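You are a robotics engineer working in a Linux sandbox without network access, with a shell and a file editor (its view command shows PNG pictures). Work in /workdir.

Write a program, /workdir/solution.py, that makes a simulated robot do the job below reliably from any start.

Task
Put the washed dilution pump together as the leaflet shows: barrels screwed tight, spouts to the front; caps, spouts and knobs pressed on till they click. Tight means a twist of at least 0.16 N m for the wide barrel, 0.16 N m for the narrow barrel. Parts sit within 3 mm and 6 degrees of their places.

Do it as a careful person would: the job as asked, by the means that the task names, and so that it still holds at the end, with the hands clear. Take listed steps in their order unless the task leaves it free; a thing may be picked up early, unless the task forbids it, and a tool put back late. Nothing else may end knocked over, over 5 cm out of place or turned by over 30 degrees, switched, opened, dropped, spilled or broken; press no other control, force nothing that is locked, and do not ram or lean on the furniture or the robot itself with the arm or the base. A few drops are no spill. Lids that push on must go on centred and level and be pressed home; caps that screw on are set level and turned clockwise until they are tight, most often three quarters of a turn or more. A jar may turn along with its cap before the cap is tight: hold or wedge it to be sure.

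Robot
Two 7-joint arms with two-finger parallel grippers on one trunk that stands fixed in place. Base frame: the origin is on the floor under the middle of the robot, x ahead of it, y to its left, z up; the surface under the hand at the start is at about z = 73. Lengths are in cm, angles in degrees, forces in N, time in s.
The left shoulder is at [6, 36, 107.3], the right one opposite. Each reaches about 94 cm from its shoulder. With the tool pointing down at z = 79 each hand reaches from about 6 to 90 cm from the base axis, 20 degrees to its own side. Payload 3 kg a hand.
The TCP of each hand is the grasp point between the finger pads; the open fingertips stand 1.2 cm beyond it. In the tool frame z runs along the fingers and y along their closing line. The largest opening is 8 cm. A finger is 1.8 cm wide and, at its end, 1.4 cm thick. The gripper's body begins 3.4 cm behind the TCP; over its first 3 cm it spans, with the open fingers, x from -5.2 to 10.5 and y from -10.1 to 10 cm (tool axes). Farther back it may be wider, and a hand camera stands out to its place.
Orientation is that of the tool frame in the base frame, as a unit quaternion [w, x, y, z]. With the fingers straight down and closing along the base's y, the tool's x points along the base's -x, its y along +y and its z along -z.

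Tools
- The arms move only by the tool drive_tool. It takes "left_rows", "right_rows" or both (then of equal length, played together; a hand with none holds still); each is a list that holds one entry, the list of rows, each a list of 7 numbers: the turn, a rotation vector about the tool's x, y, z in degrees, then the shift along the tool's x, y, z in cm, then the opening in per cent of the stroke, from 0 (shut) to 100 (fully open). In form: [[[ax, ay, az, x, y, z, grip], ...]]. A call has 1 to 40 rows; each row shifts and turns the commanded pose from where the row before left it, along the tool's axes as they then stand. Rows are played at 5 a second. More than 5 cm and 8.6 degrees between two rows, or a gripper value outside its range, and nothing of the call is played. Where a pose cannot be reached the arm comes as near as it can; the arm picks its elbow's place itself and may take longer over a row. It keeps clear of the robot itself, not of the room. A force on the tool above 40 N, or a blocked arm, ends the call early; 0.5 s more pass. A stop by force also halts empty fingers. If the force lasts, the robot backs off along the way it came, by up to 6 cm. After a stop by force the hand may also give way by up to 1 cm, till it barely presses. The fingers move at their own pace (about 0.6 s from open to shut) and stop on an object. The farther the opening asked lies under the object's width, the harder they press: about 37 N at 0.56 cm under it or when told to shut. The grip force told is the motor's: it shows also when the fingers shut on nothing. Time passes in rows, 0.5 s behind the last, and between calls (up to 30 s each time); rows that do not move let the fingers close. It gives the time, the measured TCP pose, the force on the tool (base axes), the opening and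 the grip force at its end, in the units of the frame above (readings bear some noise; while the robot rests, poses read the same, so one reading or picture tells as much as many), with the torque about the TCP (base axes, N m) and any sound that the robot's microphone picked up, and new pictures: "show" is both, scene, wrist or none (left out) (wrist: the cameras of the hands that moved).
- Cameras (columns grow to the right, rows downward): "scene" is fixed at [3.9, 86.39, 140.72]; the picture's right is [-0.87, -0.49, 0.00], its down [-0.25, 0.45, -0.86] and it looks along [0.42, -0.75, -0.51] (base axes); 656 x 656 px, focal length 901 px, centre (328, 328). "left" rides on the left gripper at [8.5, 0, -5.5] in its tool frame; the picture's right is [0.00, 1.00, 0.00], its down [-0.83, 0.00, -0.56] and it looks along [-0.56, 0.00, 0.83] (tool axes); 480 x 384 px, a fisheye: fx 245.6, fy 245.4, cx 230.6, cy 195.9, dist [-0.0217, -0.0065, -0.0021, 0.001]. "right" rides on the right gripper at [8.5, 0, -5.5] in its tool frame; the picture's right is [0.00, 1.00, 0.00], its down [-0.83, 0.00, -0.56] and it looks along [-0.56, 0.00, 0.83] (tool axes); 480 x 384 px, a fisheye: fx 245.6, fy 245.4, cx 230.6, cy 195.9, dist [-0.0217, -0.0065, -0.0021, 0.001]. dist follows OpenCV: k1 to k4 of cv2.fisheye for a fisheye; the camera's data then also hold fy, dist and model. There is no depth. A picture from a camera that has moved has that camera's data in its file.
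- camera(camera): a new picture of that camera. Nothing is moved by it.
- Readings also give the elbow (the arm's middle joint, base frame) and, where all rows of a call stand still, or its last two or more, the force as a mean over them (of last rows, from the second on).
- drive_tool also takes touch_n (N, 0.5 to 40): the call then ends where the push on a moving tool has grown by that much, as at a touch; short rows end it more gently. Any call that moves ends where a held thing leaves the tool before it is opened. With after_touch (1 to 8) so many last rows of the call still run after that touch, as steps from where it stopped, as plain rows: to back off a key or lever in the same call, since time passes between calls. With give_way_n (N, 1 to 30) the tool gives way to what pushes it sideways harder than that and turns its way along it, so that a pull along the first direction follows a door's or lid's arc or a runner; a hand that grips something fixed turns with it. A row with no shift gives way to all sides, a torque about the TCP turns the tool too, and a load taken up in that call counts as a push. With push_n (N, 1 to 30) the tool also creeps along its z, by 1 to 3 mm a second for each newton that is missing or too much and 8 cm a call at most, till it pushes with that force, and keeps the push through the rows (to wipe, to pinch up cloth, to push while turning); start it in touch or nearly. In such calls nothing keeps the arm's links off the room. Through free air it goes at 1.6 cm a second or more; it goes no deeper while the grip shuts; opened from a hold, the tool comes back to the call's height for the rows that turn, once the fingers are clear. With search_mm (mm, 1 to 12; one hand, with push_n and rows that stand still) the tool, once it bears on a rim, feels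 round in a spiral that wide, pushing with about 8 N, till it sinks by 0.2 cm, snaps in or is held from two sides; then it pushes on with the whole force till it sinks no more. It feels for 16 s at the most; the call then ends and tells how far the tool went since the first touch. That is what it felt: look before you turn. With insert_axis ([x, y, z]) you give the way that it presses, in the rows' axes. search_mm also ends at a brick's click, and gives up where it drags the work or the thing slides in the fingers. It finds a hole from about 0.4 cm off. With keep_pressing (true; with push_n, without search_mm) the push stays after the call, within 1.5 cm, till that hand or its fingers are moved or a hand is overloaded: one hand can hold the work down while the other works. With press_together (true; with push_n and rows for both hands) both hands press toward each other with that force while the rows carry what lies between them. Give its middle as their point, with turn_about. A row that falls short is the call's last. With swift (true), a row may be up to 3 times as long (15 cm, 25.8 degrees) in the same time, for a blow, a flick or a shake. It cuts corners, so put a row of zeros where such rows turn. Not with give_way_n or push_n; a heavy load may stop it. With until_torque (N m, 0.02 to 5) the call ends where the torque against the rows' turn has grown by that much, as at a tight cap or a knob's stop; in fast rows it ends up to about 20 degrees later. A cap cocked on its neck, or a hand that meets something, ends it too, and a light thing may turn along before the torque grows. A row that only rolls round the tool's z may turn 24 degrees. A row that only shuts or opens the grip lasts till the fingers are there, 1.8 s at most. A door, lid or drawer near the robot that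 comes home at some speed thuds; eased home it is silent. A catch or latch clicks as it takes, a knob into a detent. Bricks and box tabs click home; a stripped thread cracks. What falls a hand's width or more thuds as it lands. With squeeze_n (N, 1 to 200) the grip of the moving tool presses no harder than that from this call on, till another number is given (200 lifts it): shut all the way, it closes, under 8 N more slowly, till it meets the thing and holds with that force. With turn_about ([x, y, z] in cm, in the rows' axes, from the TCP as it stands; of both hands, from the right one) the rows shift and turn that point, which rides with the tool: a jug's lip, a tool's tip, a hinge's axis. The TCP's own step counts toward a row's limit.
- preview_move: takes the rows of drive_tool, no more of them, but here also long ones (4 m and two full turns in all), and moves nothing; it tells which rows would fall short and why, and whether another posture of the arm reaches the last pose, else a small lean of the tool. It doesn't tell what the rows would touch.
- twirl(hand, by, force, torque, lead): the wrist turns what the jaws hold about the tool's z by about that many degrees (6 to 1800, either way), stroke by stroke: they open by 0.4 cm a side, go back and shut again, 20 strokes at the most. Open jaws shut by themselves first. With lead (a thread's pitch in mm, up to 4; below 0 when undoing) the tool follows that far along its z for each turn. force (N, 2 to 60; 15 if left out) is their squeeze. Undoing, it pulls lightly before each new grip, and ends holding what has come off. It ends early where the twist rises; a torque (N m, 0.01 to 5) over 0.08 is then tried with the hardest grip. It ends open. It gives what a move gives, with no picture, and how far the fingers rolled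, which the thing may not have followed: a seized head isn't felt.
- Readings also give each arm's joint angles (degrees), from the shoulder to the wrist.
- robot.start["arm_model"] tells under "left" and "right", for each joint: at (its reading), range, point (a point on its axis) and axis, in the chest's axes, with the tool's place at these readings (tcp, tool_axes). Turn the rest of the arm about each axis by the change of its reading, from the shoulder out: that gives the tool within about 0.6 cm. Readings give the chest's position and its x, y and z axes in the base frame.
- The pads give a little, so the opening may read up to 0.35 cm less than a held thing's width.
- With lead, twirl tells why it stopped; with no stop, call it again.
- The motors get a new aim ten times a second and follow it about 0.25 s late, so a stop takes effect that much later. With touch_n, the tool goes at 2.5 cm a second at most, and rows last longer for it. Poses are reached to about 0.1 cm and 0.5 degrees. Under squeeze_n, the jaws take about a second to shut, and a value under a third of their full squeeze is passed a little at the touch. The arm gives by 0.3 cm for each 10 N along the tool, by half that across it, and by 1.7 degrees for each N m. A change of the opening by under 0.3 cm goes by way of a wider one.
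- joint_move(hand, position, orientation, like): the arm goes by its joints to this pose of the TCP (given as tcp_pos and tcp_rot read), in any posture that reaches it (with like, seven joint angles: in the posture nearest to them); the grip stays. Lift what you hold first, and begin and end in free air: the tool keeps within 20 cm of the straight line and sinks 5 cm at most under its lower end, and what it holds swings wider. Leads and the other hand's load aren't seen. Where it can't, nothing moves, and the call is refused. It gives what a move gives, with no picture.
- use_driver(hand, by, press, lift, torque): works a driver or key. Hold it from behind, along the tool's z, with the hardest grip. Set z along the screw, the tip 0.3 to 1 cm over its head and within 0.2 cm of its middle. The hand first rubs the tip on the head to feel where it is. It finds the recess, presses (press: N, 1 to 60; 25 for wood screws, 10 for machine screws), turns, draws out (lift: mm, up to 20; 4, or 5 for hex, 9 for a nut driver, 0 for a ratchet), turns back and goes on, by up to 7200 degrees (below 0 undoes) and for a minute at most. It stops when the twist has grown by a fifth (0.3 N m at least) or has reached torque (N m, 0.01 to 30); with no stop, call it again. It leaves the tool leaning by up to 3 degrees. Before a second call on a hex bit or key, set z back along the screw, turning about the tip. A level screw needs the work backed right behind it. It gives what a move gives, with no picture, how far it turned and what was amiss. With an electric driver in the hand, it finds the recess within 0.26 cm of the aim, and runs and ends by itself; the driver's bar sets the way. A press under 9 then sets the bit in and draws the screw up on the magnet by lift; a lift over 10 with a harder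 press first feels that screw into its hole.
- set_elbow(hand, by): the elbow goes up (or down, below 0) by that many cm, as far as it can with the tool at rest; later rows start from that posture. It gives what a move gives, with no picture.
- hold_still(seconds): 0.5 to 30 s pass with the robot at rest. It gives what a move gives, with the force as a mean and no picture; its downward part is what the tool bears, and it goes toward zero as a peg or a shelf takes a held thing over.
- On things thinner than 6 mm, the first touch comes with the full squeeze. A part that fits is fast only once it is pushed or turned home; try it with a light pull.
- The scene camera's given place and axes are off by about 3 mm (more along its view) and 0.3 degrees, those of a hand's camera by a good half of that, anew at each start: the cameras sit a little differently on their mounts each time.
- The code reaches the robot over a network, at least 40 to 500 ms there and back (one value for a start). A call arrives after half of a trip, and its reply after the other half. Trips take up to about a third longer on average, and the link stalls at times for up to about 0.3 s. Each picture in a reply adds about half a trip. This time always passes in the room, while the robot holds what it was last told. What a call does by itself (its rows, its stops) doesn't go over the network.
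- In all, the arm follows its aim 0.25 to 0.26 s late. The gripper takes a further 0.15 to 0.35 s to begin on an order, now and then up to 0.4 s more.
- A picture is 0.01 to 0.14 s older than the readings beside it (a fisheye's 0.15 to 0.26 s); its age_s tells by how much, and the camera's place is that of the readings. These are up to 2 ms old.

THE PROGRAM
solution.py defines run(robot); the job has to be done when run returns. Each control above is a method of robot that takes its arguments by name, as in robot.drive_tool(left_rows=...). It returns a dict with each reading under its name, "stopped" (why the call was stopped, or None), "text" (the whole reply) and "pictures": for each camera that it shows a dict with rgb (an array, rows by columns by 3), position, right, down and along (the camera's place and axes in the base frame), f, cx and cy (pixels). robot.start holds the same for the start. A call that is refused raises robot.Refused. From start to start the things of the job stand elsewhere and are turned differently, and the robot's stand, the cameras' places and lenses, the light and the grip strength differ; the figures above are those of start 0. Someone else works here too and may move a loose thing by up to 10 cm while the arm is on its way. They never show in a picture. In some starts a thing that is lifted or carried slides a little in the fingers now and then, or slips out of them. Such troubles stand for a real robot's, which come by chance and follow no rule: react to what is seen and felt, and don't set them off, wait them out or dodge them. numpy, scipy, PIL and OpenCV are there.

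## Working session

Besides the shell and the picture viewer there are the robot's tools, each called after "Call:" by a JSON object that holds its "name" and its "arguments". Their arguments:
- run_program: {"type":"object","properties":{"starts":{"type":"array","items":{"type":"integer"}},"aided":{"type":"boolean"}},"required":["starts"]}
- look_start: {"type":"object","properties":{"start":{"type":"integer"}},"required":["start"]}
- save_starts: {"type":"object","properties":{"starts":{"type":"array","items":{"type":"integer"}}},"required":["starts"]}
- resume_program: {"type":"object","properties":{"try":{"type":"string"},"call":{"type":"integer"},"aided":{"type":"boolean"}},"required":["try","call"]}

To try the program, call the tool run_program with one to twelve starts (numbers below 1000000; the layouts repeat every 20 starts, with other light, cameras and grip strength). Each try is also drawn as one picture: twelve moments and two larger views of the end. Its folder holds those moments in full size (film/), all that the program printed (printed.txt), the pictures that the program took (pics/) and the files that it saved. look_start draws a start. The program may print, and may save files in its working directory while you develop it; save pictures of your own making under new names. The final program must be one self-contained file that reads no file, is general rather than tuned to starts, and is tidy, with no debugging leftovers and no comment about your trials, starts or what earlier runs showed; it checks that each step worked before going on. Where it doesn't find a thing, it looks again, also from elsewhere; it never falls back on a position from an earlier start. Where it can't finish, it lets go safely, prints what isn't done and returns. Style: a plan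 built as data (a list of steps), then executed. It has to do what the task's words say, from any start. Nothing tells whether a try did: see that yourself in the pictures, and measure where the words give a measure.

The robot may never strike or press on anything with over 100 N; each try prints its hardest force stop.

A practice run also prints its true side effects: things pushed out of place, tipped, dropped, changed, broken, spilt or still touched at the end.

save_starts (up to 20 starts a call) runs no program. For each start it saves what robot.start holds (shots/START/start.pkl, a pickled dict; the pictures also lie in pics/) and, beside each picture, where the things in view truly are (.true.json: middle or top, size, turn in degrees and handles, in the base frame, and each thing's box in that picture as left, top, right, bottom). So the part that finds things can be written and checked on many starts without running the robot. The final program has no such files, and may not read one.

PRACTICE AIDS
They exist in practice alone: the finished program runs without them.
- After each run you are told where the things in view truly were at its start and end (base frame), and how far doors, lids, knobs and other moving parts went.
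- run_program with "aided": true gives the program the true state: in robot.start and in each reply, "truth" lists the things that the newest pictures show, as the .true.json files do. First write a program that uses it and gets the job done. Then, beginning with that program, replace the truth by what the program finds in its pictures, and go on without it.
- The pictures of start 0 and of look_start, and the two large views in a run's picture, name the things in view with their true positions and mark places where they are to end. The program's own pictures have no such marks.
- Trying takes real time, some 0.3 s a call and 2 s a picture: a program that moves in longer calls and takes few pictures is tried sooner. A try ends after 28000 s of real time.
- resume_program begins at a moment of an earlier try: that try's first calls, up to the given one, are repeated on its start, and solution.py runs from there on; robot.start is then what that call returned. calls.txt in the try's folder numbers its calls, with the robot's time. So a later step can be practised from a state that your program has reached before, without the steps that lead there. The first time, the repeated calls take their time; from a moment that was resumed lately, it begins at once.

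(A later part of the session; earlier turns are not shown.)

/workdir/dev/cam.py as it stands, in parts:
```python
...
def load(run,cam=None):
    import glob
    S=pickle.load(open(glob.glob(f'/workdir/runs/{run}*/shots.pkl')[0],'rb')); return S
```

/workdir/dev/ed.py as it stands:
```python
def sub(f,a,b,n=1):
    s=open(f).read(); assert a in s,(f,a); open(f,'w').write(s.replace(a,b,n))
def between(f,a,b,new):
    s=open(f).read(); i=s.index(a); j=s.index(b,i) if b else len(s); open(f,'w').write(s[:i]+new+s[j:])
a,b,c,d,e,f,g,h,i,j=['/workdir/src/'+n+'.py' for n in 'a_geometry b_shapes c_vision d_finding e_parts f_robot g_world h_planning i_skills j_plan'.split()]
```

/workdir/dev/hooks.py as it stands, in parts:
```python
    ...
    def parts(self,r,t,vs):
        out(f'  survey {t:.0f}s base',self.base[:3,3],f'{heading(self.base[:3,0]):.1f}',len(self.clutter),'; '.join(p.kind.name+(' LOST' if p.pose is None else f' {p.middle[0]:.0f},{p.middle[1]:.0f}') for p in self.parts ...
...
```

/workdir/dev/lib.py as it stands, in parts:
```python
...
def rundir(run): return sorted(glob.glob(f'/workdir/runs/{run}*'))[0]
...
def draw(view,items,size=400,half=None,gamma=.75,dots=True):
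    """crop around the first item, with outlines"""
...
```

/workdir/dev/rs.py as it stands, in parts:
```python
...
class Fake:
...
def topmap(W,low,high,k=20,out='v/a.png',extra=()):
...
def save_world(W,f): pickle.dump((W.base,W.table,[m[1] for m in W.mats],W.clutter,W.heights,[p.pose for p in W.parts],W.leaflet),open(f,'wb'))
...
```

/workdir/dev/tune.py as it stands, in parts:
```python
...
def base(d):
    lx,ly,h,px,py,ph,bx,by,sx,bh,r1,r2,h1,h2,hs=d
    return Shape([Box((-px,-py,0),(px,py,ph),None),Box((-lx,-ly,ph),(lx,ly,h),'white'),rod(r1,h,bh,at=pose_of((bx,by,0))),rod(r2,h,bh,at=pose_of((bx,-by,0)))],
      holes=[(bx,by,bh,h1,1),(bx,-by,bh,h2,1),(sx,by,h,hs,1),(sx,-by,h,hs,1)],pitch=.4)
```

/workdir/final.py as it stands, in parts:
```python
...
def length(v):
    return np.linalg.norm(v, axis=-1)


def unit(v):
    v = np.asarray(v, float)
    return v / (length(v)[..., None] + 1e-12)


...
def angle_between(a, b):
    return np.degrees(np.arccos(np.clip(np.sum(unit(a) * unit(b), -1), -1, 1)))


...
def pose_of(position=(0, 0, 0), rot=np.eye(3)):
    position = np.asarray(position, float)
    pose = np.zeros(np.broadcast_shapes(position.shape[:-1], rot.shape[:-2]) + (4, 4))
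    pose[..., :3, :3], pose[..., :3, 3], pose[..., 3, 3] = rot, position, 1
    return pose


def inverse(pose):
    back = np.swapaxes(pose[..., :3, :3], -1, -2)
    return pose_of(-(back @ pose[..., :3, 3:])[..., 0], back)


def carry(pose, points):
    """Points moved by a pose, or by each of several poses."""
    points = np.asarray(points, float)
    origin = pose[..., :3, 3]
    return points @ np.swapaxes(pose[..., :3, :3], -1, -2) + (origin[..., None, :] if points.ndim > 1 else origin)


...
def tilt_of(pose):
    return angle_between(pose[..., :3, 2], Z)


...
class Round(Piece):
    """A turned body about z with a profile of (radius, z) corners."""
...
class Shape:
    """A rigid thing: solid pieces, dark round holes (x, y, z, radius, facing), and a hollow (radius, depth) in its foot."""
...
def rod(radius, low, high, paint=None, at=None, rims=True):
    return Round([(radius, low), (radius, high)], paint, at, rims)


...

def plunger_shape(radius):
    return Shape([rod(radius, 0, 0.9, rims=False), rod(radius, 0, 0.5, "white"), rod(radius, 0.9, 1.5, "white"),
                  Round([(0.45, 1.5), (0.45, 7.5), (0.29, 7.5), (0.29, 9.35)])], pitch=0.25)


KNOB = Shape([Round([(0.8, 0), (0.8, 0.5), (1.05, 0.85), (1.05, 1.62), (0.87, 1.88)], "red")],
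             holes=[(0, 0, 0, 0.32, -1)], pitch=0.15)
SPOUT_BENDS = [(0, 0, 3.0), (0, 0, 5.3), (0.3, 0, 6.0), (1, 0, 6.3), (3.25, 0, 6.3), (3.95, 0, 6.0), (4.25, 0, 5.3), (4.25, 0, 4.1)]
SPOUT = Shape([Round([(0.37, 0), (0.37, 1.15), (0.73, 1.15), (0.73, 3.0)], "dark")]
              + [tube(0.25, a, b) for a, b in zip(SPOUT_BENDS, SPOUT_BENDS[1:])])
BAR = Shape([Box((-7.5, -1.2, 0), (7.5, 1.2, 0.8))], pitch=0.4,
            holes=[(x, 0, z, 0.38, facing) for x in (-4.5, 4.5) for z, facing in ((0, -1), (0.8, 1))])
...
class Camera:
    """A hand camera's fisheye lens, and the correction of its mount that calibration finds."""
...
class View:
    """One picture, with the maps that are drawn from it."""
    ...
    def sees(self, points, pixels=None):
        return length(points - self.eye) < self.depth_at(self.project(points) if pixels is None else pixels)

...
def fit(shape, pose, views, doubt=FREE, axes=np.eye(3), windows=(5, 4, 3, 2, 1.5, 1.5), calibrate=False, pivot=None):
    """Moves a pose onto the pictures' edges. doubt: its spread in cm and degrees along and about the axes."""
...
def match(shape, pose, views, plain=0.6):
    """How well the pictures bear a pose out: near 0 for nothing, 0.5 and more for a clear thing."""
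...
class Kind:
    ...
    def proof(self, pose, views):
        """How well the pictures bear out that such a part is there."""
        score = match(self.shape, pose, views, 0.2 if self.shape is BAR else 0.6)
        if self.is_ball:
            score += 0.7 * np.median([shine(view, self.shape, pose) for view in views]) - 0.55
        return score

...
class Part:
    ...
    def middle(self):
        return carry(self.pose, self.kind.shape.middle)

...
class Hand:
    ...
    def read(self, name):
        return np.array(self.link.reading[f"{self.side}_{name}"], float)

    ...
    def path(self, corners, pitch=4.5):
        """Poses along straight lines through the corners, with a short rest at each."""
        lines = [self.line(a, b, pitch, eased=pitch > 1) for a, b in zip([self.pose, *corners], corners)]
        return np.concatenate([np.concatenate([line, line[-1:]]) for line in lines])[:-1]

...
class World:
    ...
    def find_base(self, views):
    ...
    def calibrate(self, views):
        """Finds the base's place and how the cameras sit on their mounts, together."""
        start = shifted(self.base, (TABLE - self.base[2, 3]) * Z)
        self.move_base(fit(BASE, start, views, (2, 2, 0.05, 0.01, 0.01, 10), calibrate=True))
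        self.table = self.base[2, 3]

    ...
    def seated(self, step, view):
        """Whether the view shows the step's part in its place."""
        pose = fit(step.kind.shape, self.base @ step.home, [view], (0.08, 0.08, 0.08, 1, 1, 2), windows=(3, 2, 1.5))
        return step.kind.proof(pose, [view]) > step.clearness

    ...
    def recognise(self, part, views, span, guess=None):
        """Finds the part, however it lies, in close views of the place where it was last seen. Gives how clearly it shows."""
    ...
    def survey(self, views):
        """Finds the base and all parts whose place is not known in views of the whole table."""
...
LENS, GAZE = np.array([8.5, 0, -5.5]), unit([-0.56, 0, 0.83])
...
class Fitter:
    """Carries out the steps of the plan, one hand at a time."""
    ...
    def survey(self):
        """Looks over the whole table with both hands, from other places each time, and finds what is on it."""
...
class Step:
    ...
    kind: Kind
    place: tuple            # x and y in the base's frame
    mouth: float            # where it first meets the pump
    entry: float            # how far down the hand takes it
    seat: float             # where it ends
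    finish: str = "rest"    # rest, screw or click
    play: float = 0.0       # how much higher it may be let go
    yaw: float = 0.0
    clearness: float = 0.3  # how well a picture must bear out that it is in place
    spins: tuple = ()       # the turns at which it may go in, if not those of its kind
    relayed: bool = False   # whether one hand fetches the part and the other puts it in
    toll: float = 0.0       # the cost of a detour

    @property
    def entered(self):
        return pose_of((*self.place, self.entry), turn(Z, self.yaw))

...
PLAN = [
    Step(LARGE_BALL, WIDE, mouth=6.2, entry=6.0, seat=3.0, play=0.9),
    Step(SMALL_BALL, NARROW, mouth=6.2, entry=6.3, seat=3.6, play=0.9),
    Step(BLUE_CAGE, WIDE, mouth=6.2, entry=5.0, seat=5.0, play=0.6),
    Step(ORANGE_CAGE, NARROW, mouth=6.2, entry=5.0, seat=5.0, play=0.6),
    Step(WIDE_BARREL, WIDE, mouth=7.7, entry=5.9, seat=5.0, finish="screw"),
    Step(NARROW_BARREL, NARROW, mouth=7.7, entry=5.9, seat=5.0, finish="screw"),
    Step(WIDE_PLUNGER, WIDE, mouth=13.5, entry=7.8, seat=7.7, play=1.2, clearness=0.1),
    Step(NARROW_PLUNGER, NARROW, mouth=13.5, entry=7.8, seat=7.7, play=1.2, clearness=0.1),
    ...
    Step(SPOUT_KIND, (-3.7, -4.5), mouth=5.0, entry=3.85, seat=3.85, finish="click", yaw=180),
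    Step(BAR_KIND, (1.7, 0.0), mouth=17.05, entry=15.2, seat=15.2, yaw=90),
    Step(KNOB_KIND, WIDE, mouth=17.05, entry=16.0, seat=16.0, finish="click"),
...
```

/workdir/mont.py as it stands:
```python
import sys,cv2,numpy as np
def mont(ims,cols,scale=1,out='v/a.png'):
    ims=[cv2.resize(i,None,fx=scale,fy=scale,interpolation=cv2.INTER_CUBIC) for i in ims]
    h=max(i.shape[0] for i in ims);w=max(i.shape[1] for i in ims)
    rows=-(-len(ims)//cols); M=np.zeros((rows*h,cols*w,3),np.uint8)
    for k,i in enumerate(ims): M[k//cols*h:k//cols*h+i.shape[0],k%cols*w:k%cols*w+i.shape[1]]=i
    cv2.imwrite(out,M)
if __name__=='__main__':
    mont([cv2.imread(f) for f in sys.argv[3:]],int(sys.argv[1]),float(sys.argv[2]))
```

View /workdir/v/a.png

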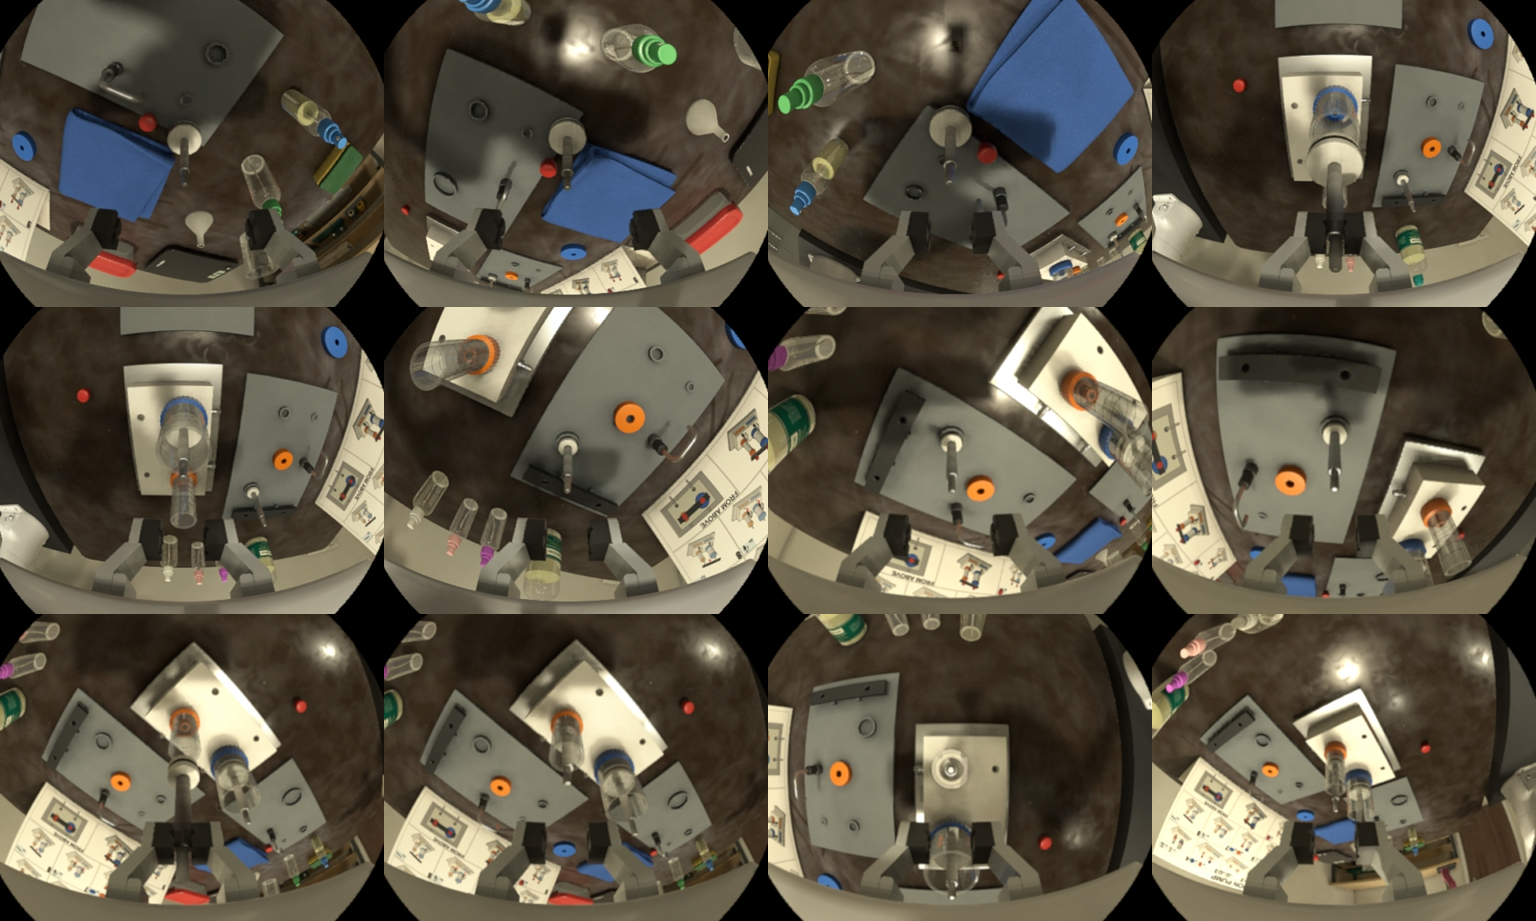

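```bash
cd /workdir; cat >> dev/rs.py <<'P'

import json
def pic_views(run):
    """views from a try's pics folder"""
    out=[]; cams={}
    M=pose_of(LENS,np.array([[0,1,0],-unit([.83,0,.56]),GAZE]).T)
    for f in sorted(glob.glob(rundir(run)+'/pics/*.png'),key=lambda f:(int(os.path.basename(f).split('_')[0]),f)):
        n,side=os.path.basename(f)[:-4].split('_')
        if side=='scene' or int(n)==0: continue
        p=json.load(open(f[:-3]+'json')); p['rgb']=cv2.imread(f)[...,::-1]
        v=View(cams.setdefault(side,Camera(p)),p,None,8.0); v.tool=v.told@inverse(M); v.n=int(n); v.name=side; out.append(v)
    return out
def pic_world(run,full=False):
    vs=pic_views(run); s=int(rundir(run).split('start')[-1])%20
    F=Fitter(Fake(pickle.load(open(f'/workdir/shots/{s}/start.pkl','rb'))),PLAN); W=F.world
    if full: W.survey(vs[:12])
    else: W.find_base(vs[:12]); W.calibrate(vs[:12])
    W.calibrate(vs[:18])
    return F,W,F.planner,vs
P
cat > /tmp/a.py <<'P'
from dev.rs import *
cv2.setNumThreads(1)
RODS=[Shape([Round([(0.45, z), (0.45, 7.5), (0.29, 7.5), (0.29, 9.35)])], pitch=0.25) for z in (1.5,5.0)]
for r in sys.argv[1:]:
    F,W,P,vs=pic_world('029_start'+r)
    for k in (6,7):
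        st=PLAN[k]; H=W.base@st.home; row=[]
        for v in vs[18:]:
            top=carry(H,8*Z)
            if length(v.eye-top)<26 and v.sees(top) and match(PLAN[k-2].kind.shape,W.base@PLAN[k-2].home,[v])>.2 and match(PLAN[k+2].kind.shape,W.base@PLAN[k+2].home,[v])<.25 and v.n<260:
                sc=[match(s,fit(s,H,[v],(0.08, 0.08, 0.08, 1, 1, 2), windows=(3, 2, 1.5)),[v]) for s in [st.kind.shape]+RODS]
                row.append(f"{v.n}/{angle_between(v.eye-top,Z):.0f}°:"+','.join(f'{100*x:.0f}' for x in sc))
        print(r,k,'  '.join(row),flush=True)
P
dev/py /tmp/a.py 300 301 302 303 > /tmp/o1 & dev/py /tmp/a.py 305 306 307 309 > /tmp/o2; wait; cat /tmp/o1 /tmp/o2
```

```text
300 6 153/42°:-7,-4,4  169/57°:-4,-10,-3  178/49°:4,-17,-11  191/32°:-25,-26,-15  197/37°:14,55,50  210/47°:54,44,40  232/27°:1,2,-11
300 7 178/41°:-21,-12,-4  191/42°:-6,-8,-6  197/47°:-10,-12,-7  202/71°:-14,-12,-8  210/31°:-13,-19,-13  216/37°:13,34,36  232/41°:21,23,29  237/42°:25,22,28  252/18°:24,-3,-6
301 6 154/43°:-12,-14,-1  168/58°:-5,-5,1  177/61°:3,9,25  191/31°:-0,-23,-12  197/34°:29,41,48  211/51°:21,20,12  218/56°:48,39,32  234/17°:21,-7,-1
301 7 177/42°:-5,9,7  191/41°:-15,-11,-12  197/45°:-13,-8,-1  211/32°:-16,-15,-16  218/36°:13,35,30  234/34°:5,25,32  239/35°:13,30,39  259/48°:29,47,48
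302 6 150/42°:-13,-9,0  163/57°:-2,-4,-5  172/52°:-1,-5,-2  187/41°:-8,-12,-6  194/47°:18,36,37  210/52°:21,20,15  214/55°:48,37,31  229/17°:20,-7,1
302 7 172/42°:-19,-20,-11  194/64°:-3,8,10  196/76°:6,9,-5  210/31°:-15,-7,-12  214/34°:17,38,38  229/34°:14,25,34  235/33°:18,25,35  256/17°:23,9,-9
303 6 179/44°:-2,-15,2  192/69°:-5,-4,-4  201/66°:-2,3,-5  207/50°:5,-12,-11  222/31°:-10,-26,-13  229/36°:31,56,46  242/53°:17,12,9  249/57°:41,37,28
303 7 201/48°:-10,-12,-8  207/43°:-6,-8,5  222/32°:-2,-9,-6  229/38°:0,-3,-1  242/33°:-15,-21,-14  249/37°:19,34,29
305 6 136/48°:-13,-16,-12  147/42°:-16,-19,-6  160/59°:-1,-0,7  170/50°:-4,-18,-15  185/32°:-8,-25,-14  190/35°:30,55,42  204/52°:17,15,11  209/55°:45,38,27  223/18°:8,-7,-1
305 7 170/42°:-18,-16,-2  185/38°:-18,-10,-2  190/41°:-14,-3,6  192/41°:-11,-8,-11  204/32°:-15,-2,-12  209/35°:17,36,35  223/35°:13,31,38  229/34°:17,25,33  244/18°:11,-8,-7
306 6 147/46°:-1,-5,-0  155/42°:-12,-16,-5  169/57°:-16,-13,-6  177/59°:-0,-4,-5  192/32°:-11,-15,-10  197/35°:34,48,32  212/51°:18,17,7  218/57°:44,29,20  235/17°:8,-10,-1
306 7 177/41°:-18,-14,-7  197/55°:8,-4,0  202/71°:-4,-7,-5  212/32°:-15,-19,-15  218/37°:14,34,25  235/34°:5,29,34  242/37°:13,30,43  256/17°:5,14,-8
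307 6 148/42°:-16,-17,-6  160/57°:-6,-9,-6  168/61°:-1,-0,5  183/31°:-3,-21,-16  191/36°:34,42,35  208/52°:41,37,23  212/55°:45,25,7  226/18°:12,-4,-1
307 7 168/42°:-8,-0,-7  183/26°:-14,3,6  191/32°:-16,-5,-2  208/32°:-11,1,-8  212/35°:19,45,46  226/35°:13,22,24  233/36°:17,22,27  250/27°:24,23,30
309 6 144/41°:0,-4,7  159/57°:-11,-9,-3  169/50°:-10,-16,-8  185/31°:-9,-17,-12  189/35°:39,52,35  203/50°:50,42,33  208/53°:43,36,25  211/35°:20,31,28  215/42°:53,45,40  217/35°:36,36,32  219/35°:42,36,28  228/53°:48,39,25  246/9°:58,26,13
309 7 169/41°:-11,-13,-5  189/55°:12,7,5  191/48°:2,-3,-2  203/32°:-27,-29,-23  208/35°:9,26,23  211/0°:-45,30,30  215/20°:12,38,38  217/39°:13,26,26  219/38°:21,25,36  228/29°:23,29,45  246/16°:22,13,11
```

```bash
cd /workdir; cat runs/02[0238]*/log.txt | awk '/seated/{s=s" "$4":"$7} /in place/{sub(/^[^]]*\] /,""); print $0, s; s=""}' | python3 -c "
import sys,collections
d=collections.defaultdict(list)
for l in sys.stdin:
    k,r=l.split(': in place'); d[k]+= [(float(x.split(':')[1]),x[0]) for x in r.split()]
for k,v in d.items(): print(k,len(v),sorted(v)[:6],sorted(v)[len(v)//2])
"; ls runs/029_start303/pics/*.png | xargs -n1 basename | sed 's/.png//; s/_left/l/; s/_right/r/' | tr '\n' ' '
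```

```text
large ball 57 [(-0.14, 'F'), (-0.04, 'F'), (0.09, 'T'), (0.1, 'T'), (0.12, 'T'), (0.13, 'T')] (0.62, 'T')
small ball 23 [(0.4, 'T'), (0.41, 'T'), (0.58, 'T'), (0.6, 'T'), (0.65, 'T'), (0.66, 'T')] (0.83, 'T')
blue cage 23 [(0.73, 'T'), (0.75, 'T'), (0.75, 'T'), (0.76, 'T'), (0.76, 'T'), (0.76, 'T')] (0.8, 'T')
orange cage 23 [(0.59, 'T'), (0.62, 'T'), (0.64, 'T'), (0.69, 'T'), (0.69, 'T'), (0.7, 'T')] (0.77, 'T')
wide barrel 23 [(0.44, 'T'), (0.5, 'T'), (0.52, 'T'), (0.54, 'T'), (0.55, 'T'), (0.57, 'T')] (0.58, 'T')
narrow barrel 23 [(0.57, 'T'), (0.57, 'T'), (0.58, 'T'), (0.58, 'T'), (0.59, 'T'), (0.6, 'T')] (0.65, 'T')
wide plunger 25 [(0.03, 'F'), (0.08, 'F'), (0.1, 'T'), (0.11, 'T'), (0.13, 'T'), (0.15, 'T')] (0.28, 'T')
narrow plunger 26 [(0.02, 'F'), (0.03, 'F'), (0.1, 'F'), (0.1, 'T'), (0.1, 'T'), (0.12, 'T')] (0.17, 'T')
blue cap 23 [(0.5, 'T'), (0.55, 'T'), (0.56, 'T'), (0.57, 'T'), (0.58, 'T'), (0.59, 'T')] (0.64, 'T')
orange cap 23 [(0.44, 'T'), (0.47, 'T'), (0.47, 'T'), (0.53, 'T'), (0.55, 'T'), (0.57, 'T')] (0.65, 'T')
spout 44 [(0.43, 'T'), (0.49, 'T'), (0.51, 'T'), (0.52, 'T'), (0.56, 'T'), (0.56, 'T')] (0.66, 'T')
handle bar 23 [(0.27, 'T'), (0.28, 'F'), (0.28, 'T'), (0.28, 'T'), (0.31, 'T'), (0.37, 'T')] (0.51, 'T')
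knob 44 [(0.64, 'T'), (0.68, 'T'), (0.69, 'T'), (0.75, 'T'), (0.75, 'T'), (0.76, 'T')] (0.82, 'T')
000l 000r 000_scene 002l 002r 003l 003r 005l 005r 006l 006r 008l 008r 010l 010r 016r 019r 021r 026l 029l 031l 034l 037l 040l 048l 054l 057l 059l 062l 066r 074r 079r 081r 085l 088l 091l 100l 107l 109l 112l 114l 125l 131l 134l 136l 138l 148l 151l 153l 157r 159r 168r 179r 181r 183r 185r 192r 201r 207r 209r 211r 214l 222l 229l 232r 234r 236r 242r 249r 252r 254r 259r 268r 275r 277r 281r 286r 293r 300r 302r 306r 312r 323r 325r 327r 331r 333r 335r 337r 341r 343r 345r 347r 351r 353r 355r 357r 360r 363r 365r 367r 370r 372r 374r 377r 380r 382r 384r 387r 390r 393l 395l 397l 400l 407l 412l 415l 418r 421r 426r 428r 430r 433r 435r 437r 440r 443r 445r 447r 449r 452r 455r 457r 459r 462r 464r 466r 468r 472r 474r 476r 478r 481r 483r 485r 487r 491r 493r 495r 497r 500r 502r 504r 506r 510r 512r 515r 519r 521r 523r 525r 528r 531r 533r 535r 538r 540r 542r 544r 547r 549r 551r 554r 557r 
```

```bash
cd /workdir; cat > /tmp/a.py <<'P'
from dev.rs import *
cv2.setNumThreads(1)
for r in sys.argv[1:]:
    F,W,P,vs=pic_world('029_start'+r)
    for k in (12,10):
        st=PLAN[k]; H=W.base@st.home; row=[]; s=st.kind.shape
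        for v in vs[18:]:
            top=carry(H,s.middle)
            if length(v.eye-top)<26 and v.sees(top) and v.n>200 and (k==12 or v.n<300):
                Q=fit(s,H,[v],(0.08, 0.08, 0.08, 1, 1, 2), windows=(3, 2, 1.5))
                sc=[st.kind.proof(Q,[v]),match(s,Q,[v],1.0)][:1+(k==12)]
                row.append(f"{v.n}:"+','.join(f'{100*x:.0f}' for x in sc))
        print(r,k,'  '.join(row),flush=True)
P
dev/py /tmp/a.py 300 301 302 > /tmp/o1 & dev/py /tmp/a.py 305 306 307 > /tmp/o2; wait; cat /tmp/o1 /tmp/o2; python3 mont.py 3 1 $(for n in 300 302 306 312 323 327; do ls runs/029_start303/pics/${n}_*.png; done)
```

```text
300 12 202:4,4  210:18,10  216:14,0  232:2,5  237:8,6  252:13,1  258:14,1  274:6,6  278:6,-4  297:8,5  303:20,10  319:-0,2  323:45,61  337:21,44  341:12,45  431:39,44  435:27,50
300 10 216:11  232:13  237:11  274:-7  278:72  297:77
301 12 211:2,9  218:21,13  234:-2,0  239:-2,-1  259:-20,-10  266:-23,-11  281:-1,-1  287:-6,-6  314:18,8  330:2,4  334:67,70  348:41,49  352:7,44  426:37,47  430:32,53
301 10 234:10  239:9  266:-6  281:-11  287:68
302 12 210:2,11  214:22,14  229:-0,1  235:-2,0  256:12,-1  266:15,6  281:-2,-2  286:6,6  306:3,3  312:16,5  328:-1,2  333:51,65  347:24,49  351:11,45  367:45,62  372:8,47
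302 10 229:12  235:3  256:0  266:2  281:-11  286:70
305 12 204:-6,7  209:21,12  223:-3,1  229:1,2  244:17,3  250:15,-1  265:-6,-6  269:1,1  294:12,6  311:-1,-2  316:62,64  333:27,54  337:2,42  349:41,54  355:6,44
305 10 223:7  229:7  250:-3  265:-10  269:70  288:61  294:71
306 12 202:7,6  212:9,12  218:30,20  235:-4,-1  242:-16,-10  256:15,2  262:15,7  277:-3,-3  282:-5,-5  303:17,6  318:-9,-4  322:26,55  325:60,64  336:29,59  340:1,44  354:38,54  358:27,47
306 10 221:-8  224:-4  227:-0  235:10  242:7  256:1  262:1  277:-2  282:63  297:65
307 12 208:4,10  212:14,8  226:2,1  233:-7,-3  250:23,9  255:21,8  274:13,5  290:1,1  294:-2,-2  310:-3,-1  315:67,70  327:29,58  331:-3,38  350:44,50  355:37,54
307 10 226:9  233:4  255:-3  270:17  274:72  290:48  294:61
```

View /workdir/v/a.png

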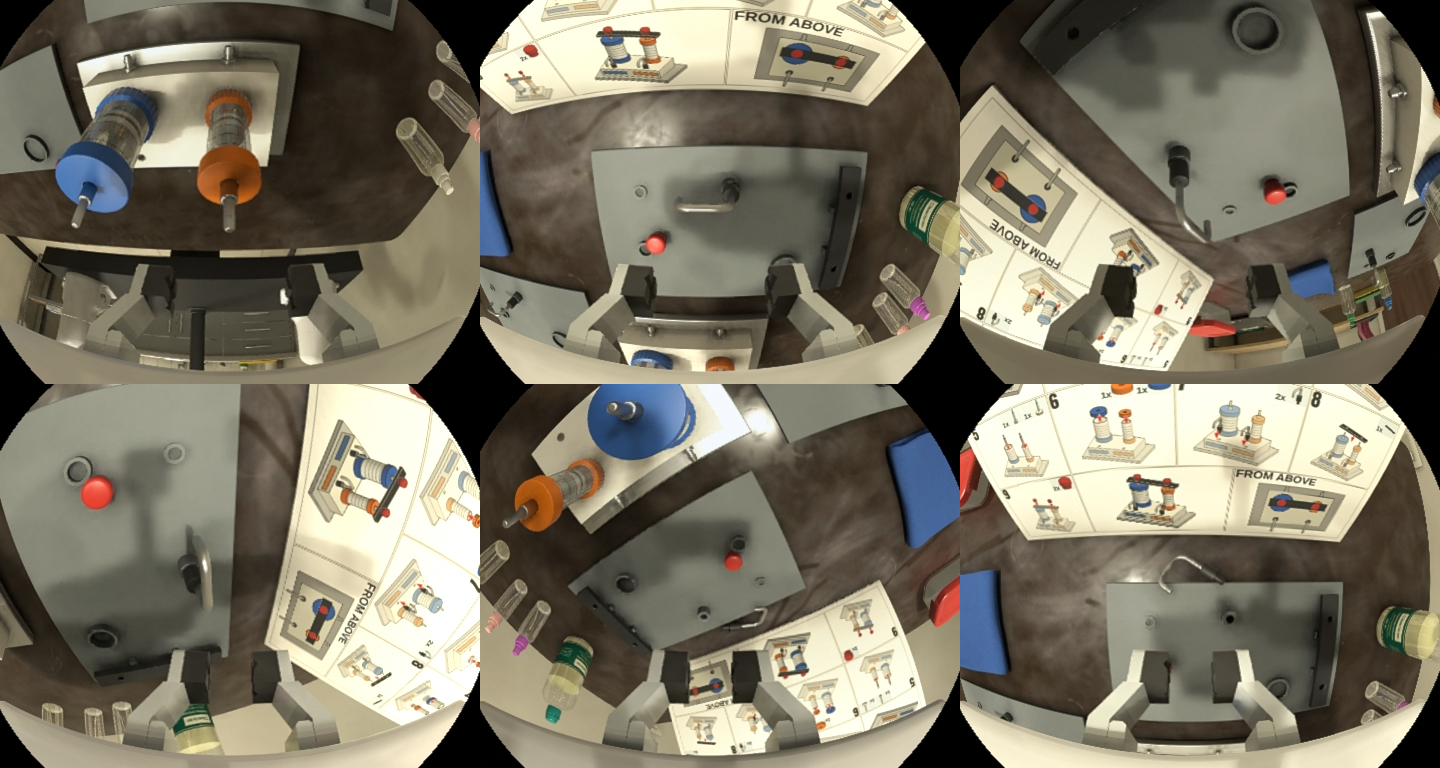

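```bash
cd /workdir; cat > /tmp/e.py <<'P'
exec(open('/workdir/dev/ed.py').read())
sub(b,'''def plunger_shape(radius):
    return Shape([rod(radius, 0, 0.9, rims=False), rod(radius, 0, 0.5, "white"), rod(radius, 0.9, 1.5, "white"),
                  Round([(0.45, 1.5), (0.45, 7.5), (0.29, 7.5), (0.29, 9.35)])], pitch=0.25)


''','''def plunger_shape(radius):
    disc = [rod(radius, 0, 0.9, rims=False), rod(radius, 0, 0.5, "white"), rod(radius, 0.9, 1.5, "white")]
    return Shape(disc + STEM.pieces, pitch=0.25)


STEM = Shape([Round([(0.45, 1.5), (0.45, 7.5), (0.29, 7.5), (0.29, 9.35)])], pitch=0.25)
''')
sub(j,'''    clearness: float = 0.3 ''','''    shows: Shape = None     # what can be seen of it there, if not all
    clearness: float = 0.3 ''')
sub(j,'clearness=0.1)','shows=STEM, clearness=0.17)',2)
sub(j,'seat=15.2, yaw=90)','seat=15.2, yaw=90, shows=Shape(BAR.pieces, pitch=0.4))')
sub(g,'''        pose = fit(step.kind.shape, self.base @ step.home, [view], (0.08, 0.08, 0.08, 1, 1, 2), windows=(3, 2, 1.5))
        return step.kind.proof(pose, [view]) > step.clearness''','''        kind = replace(step.kind, shape=step.shows or step.kind.shape)
        pose = fit(kind.shape, self.base @ step.home, [view], (0.08, 0.08, 0.08, 1, 1, 2), windows=(3, 2, 1.5))
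        return kind.proof(pose, [view]) > step.clearness''')
P
python3 /tmp/e.py; cat > /tmp/a.py <<'P'
from dev.rs import *
F,W,P,vs=pic_world('029_start303',True)
for step,p in list(zip(PLAN,W.parts))[:10]: p.pose,p.fitted=W.base@step.home,True
part=max(W.parts[10:12],key=lambda p:p.middle[0]); part.dropped=True
V=[v for v in vs if v.n in (327,331,333)]
print(W.recognise(part,V,18),part.middle,tilt_of(part.pose),W.leaflet[:3,3])
save_world(W,'v/w303.pkl')
ims=[draw(v,[(SPOUT,part.pose)],size=300) for v in V]
topmap(W,(70,-30),(105,10),20,'v/b.png'); mont([cv2.imread('v/b.png'),np.vstack(ims)],2)
for bold in range(4): why(P,part,bold)
P
dev/py /tmp/a.py
```

```text
0.4119290436527903 [91.86 -8.   74.22] 101.55806752268087 [97.03 -6.8  73.12]
poses, fingers ok, body ok, left, right: [0 0 0 0 0] holds []
poses, fingers ok, body ok, left, right: [0 0 0 0 0] holds []
poses, fingers ok, body ok, left, right: [0 0 0 0 0] holds []
poses, fingers ok, body ok, left, right: [0 0 0 0 0] holds []
```

View /workdir/v/a.png

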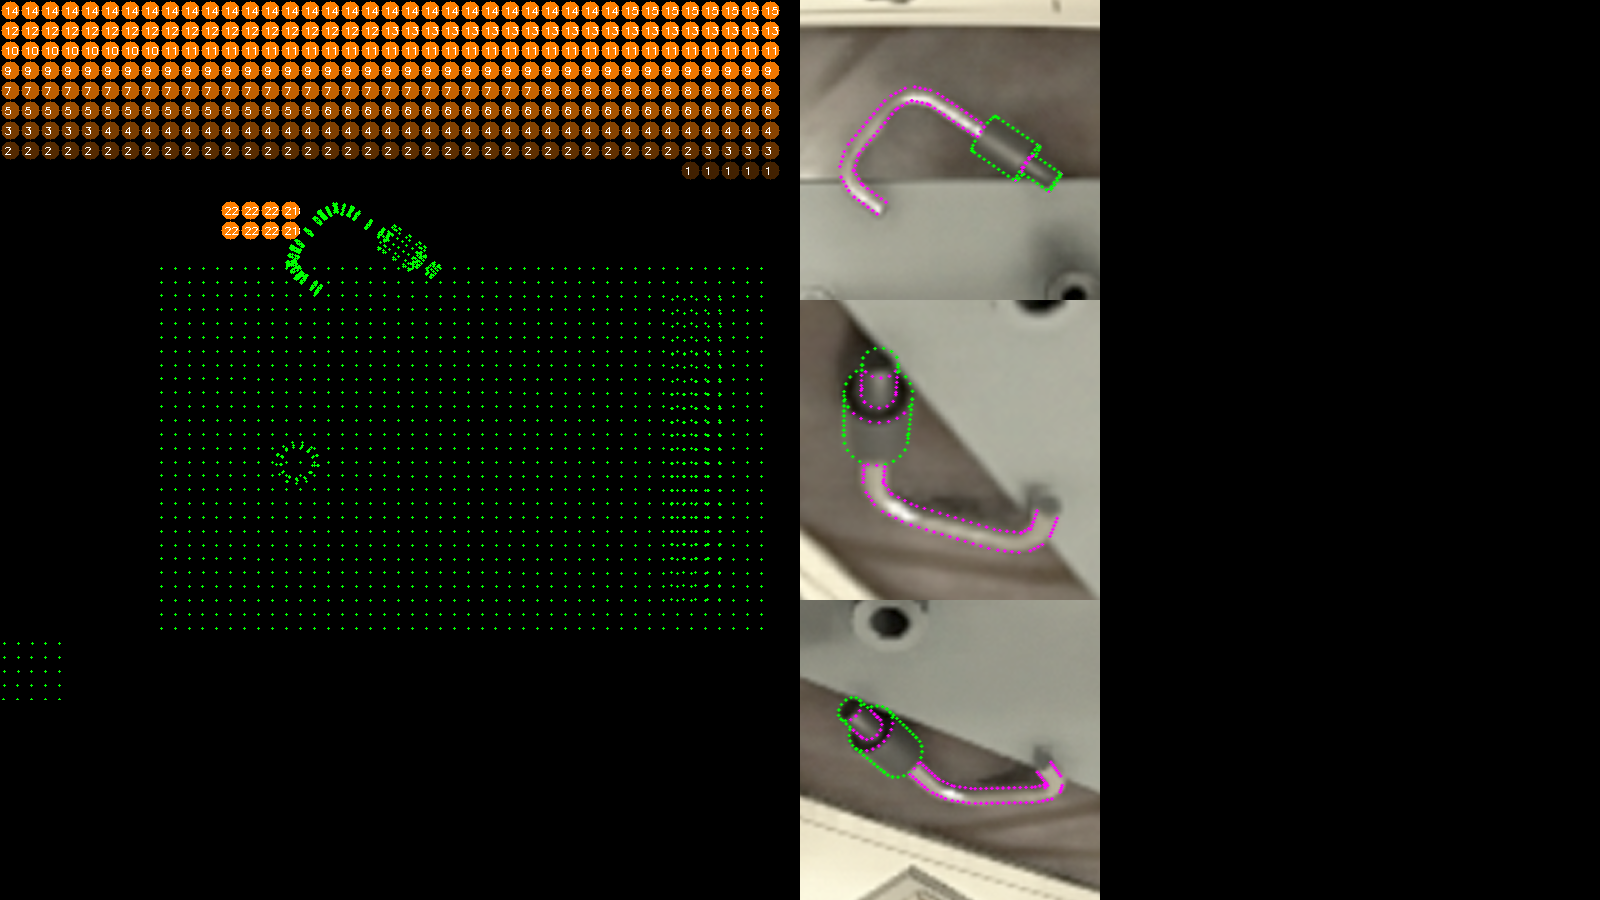

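```bash
cd /workdir; cat mc.py; sed -n 1,194p src/b_shapes.py | grep -n -E "^class |def |\"\"\"" ; sed -n '/^class Shape/,/def distance/p' src/b_shapes.py; sed -n '/def gaps/,/^$/p' src/b_shapes.py; grep -h -E "slipped" runs/02[0238]*/log.txt runs/029*/printed.txt | sed 's/.*the \(.*\) slipped.*/\1/' | sort | uniq -c
```

```text
from dev.rs import *
cv2.setNumThreads(1)
seed=int(sys.argv[1]); rng=np.random.default_rng(seed)
for k in map(int,sys.argv[3:]):
  step=PLAN[k]; kind=step.kind
  for n in range(int(sys.argv[2])):
    s=int(rng.choice([0,2,3,5,6,7,9,12,13,16])); F,W,P=true_world(s,k); p=W.parts[k]; start=p.middle; p.pose=None
    lies=[l for l in kind.lies if length(l)>30] or [90*X]; lie=lies[n%len(lies)]
    while True:
        at=start+rng.uniform(0,.7)**2*(W.base[:3,3]-start)+rng.normal(0,3,3); at[2]=W.floor(at[None])[0]
        pose=kind.resting(turn(Z,rng.uniform(0,360))@turn(lie),at)
        if kind.shape.gaps(pose[None],W.obstacles(),2)[0]>.5 and W.over_floor(kind.shape,pose)>-.1: break
    W.put(p,pose); t=time.time(); log=[]
    for it in range(6):
        H,aim=P.choose(p,[*step.ways,None])
        if H is None:
            b=P.blocker(p); log.append('NONE '+str(b and b.kind.name))
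            if b is None: break
            b.pose=None; continue
        if aim and aim.relayed:
            c,T,K=P.relay(H,P.takers(P.other(H.hand),p,step)); log.append(f'RELAY {H.cost:.0f}+{c:.0f} {H.hand.side} {T[:3,3]} tilts {180-tilt_of(T):.0f} {180-tilt_of(K.tool):.0f} pitch {180-tilt_of(H.inside):.0f} {180-tilt_of(K.inside):.0f}'); break
        c,g=P.placing(H,*(P.seats(aim) if aim else P.stands(kind,p.pose)))
        if aim is step: log.append(f'done {H.cost+c:.0f}'); break
        if aim: W.put(p,g); log.append(f'halt {H.cost+c:.0f}'); continue
        if kind.spins==ROUND:
            rest=kind.topples_to(tilt_of(g)); m=carry(g,kind.shape.middle); m[2]=W.table
            log.append(f'{tilt_of(g):.0f}>{rest}'); g=kind.resting(turn(Z,heading(g[:3,2]))@turn(Y,rest),m)
        else: log.append('moved')
        W.put(p,g)
    print(kind.name,s,np.round(at[:2]),f'T{length(lie):.0f}',log,f'{time.time()-t:.0f}s',flush=True)
4:def slab(start, step, low, high):
5:    """Where the lines start + t * step enter and leave low..high."""
11:def circle(radius, z, pitch):
17:class Piece:
18:    """A simple body. It gives its edges as seen from an eye, where rays meet it, and its distance."""
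21:    def __init__(self, paint=None, at=None):
27:class Round(Piece):
28:    """A turned body about z with a profile of (radius, z) corners."""
30:    def __init__(self, profile, paint=None, at=None, rims=True):
37:    def edges(self, eye, pitch):
49:    def meet(self, eye, rays):
58:    def distance(self, points):
64:    def skin(self, pitch):
69:class Box(Piece):
70:    def __init__(self, low, high, paint=None, at=None):
74:    def edges(self, eye, pitch):
83:    def meet(self, eye, rays):
88:    def distance(self, points):
92:    def skin(self, pitch):
97:class Ball(Piece):
98:    def __init__(self, radius):
102:    def edges(self, eye, pitch):
108:    def meet(self, eye, rays):
113:    def distance(self, points):
116:    def skin(self, pitch):
121:class Shape:
122:    """A rigid thing: solid pieces, dark round holes (x, y, z, radius, facing), and a hollow (radius, depth) in its foot."""
124:    def __init__(self, pieces, holes=(), hollow=None, pitch=0.2):
135:    def sketches(self):
136:        """Directions all round, and for each a thinned outline: its length, points, directions across, and where paint lies."""
144:    def lowest(self, poses):
147:    def gaps(self, poses, points, limit):
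148:        """For each pose, how near the shape comes to the points; no more than the limit."""
157:    def meet(self, eye, rays):
160:    def distance(self, points):
163:    def outline(self, eye, coarse=1.0):
164:        """Visible edge points, the direction across each edge, and the paint that lies in that direction."""
189:    def hollow_rims(self):
193:def rod(radius, low, high, paint=None, at=None, rims=True):
class Shape:
    """A rigid thing: solid pieces, dark round holes (x, y, z, radius, facing), and a hollow (radius, depth) in its foot."""

    def __init__(self, pieces, holes=(), hollow=None, pitch=0.2):
        self.pieces, self.holes, self.hollow, self.pitch = list(pieces), holes, hollow, pitch
        self.skin = np.concatenate([carry(p.at, p.skin(0.7)) for p in self.pieces])
        self.hull = self.skin[ConvexHull(self.skin).vertices]
        self.middle, self.half = (self.skin.min(0) + self.skin.max(0)) / 2, np.ptp(self.skin, axis=0) / 2
        self.corners = self.hull[np.unique((all_round(25) @ self.hull.T).argmax(1))]
        self.reach = float(length(self.skin - self.middle).max())
        self.height = self.skin[:, 2].max()
        self.paint = next((piece.paint for piece in self.pieces if piece.paint), None)

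    def sketches(self):
        """Directions all round, and for each a thinned outline: its length, points, directions across, and where paint lies."""
        directions = all_round(12)
        outlines = [self.outline(self.middle + 25 * direction, 0.6) for direction in directions]
        picks = [np.linspace(0, len(points) - 1, 60).astype(int) for points, _, _ in outlines]
        points, across, paints = (np.array([values[pick] for values, pick in zip(column, picks)]) for column in zip(*outlines))
        sizes = np.array([len(outline[0]) for outline in outlines])
        return cKDTree(directions), sizes / sizes.mean(), np.float32(points), np.float32(across), paints == self.paint

    def lowest(self, poses):
        return carry(poses, self.hull)[..., 2].min(-1)

    def gaps(self, poses, points, limit):
        """For each pose, how near the shape comes to the points; no more than the limit."""
        result, middles = np.full(len(poses), float(limit)), carry(poses, self.middle)
        points = points[cKDTree(middles).query(points, distance_upper_bound=self.reach + limit)[0] < np.inf]
        for first in range(0, len(poses), 64):
            local = carry(inverse(poses[first:first + 64]), points)
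            near = np.nonzero((np.abs(local - self.middle) < self.half + limit).all(-1))
            np.minimum.at(result, first + near[0], self.distance(local[near]))
        return result

    def meet(self, eye, rays):
        return np.min([p.meet(carry(p.back, eye), rays @ p.at[:3, :3]) for p in self.pieces], 0)

    def distance(self, points):
    def gaps(self, poses, points, limit):
        """For each pose, how near the shape comes to the points; no more than the limit."""
        result, middles = np.full(len(poses), float(limit)), carry(poses, self.middle)
        points = points[cKDTree(middles).query(points, distance_upper_bound=self.reach + limit)[0] < np.inf]
        for first in range(0, len(poses), 64):
            local = carry(inverse(poses[first:first + 64]), points)
            near = np.nonzero((np.abs(local - self.middle) < self.half + limit).all(-1))
            np.minimum.at(result, first + near[0], self.distance(local[near]))
        return result

      4 blue cap
      6 narrow barrel
      8 narrow plunger
      1 orange cage
      2 orange cap
      9 spout
      5 wide barrel
      5 wide plunger
```

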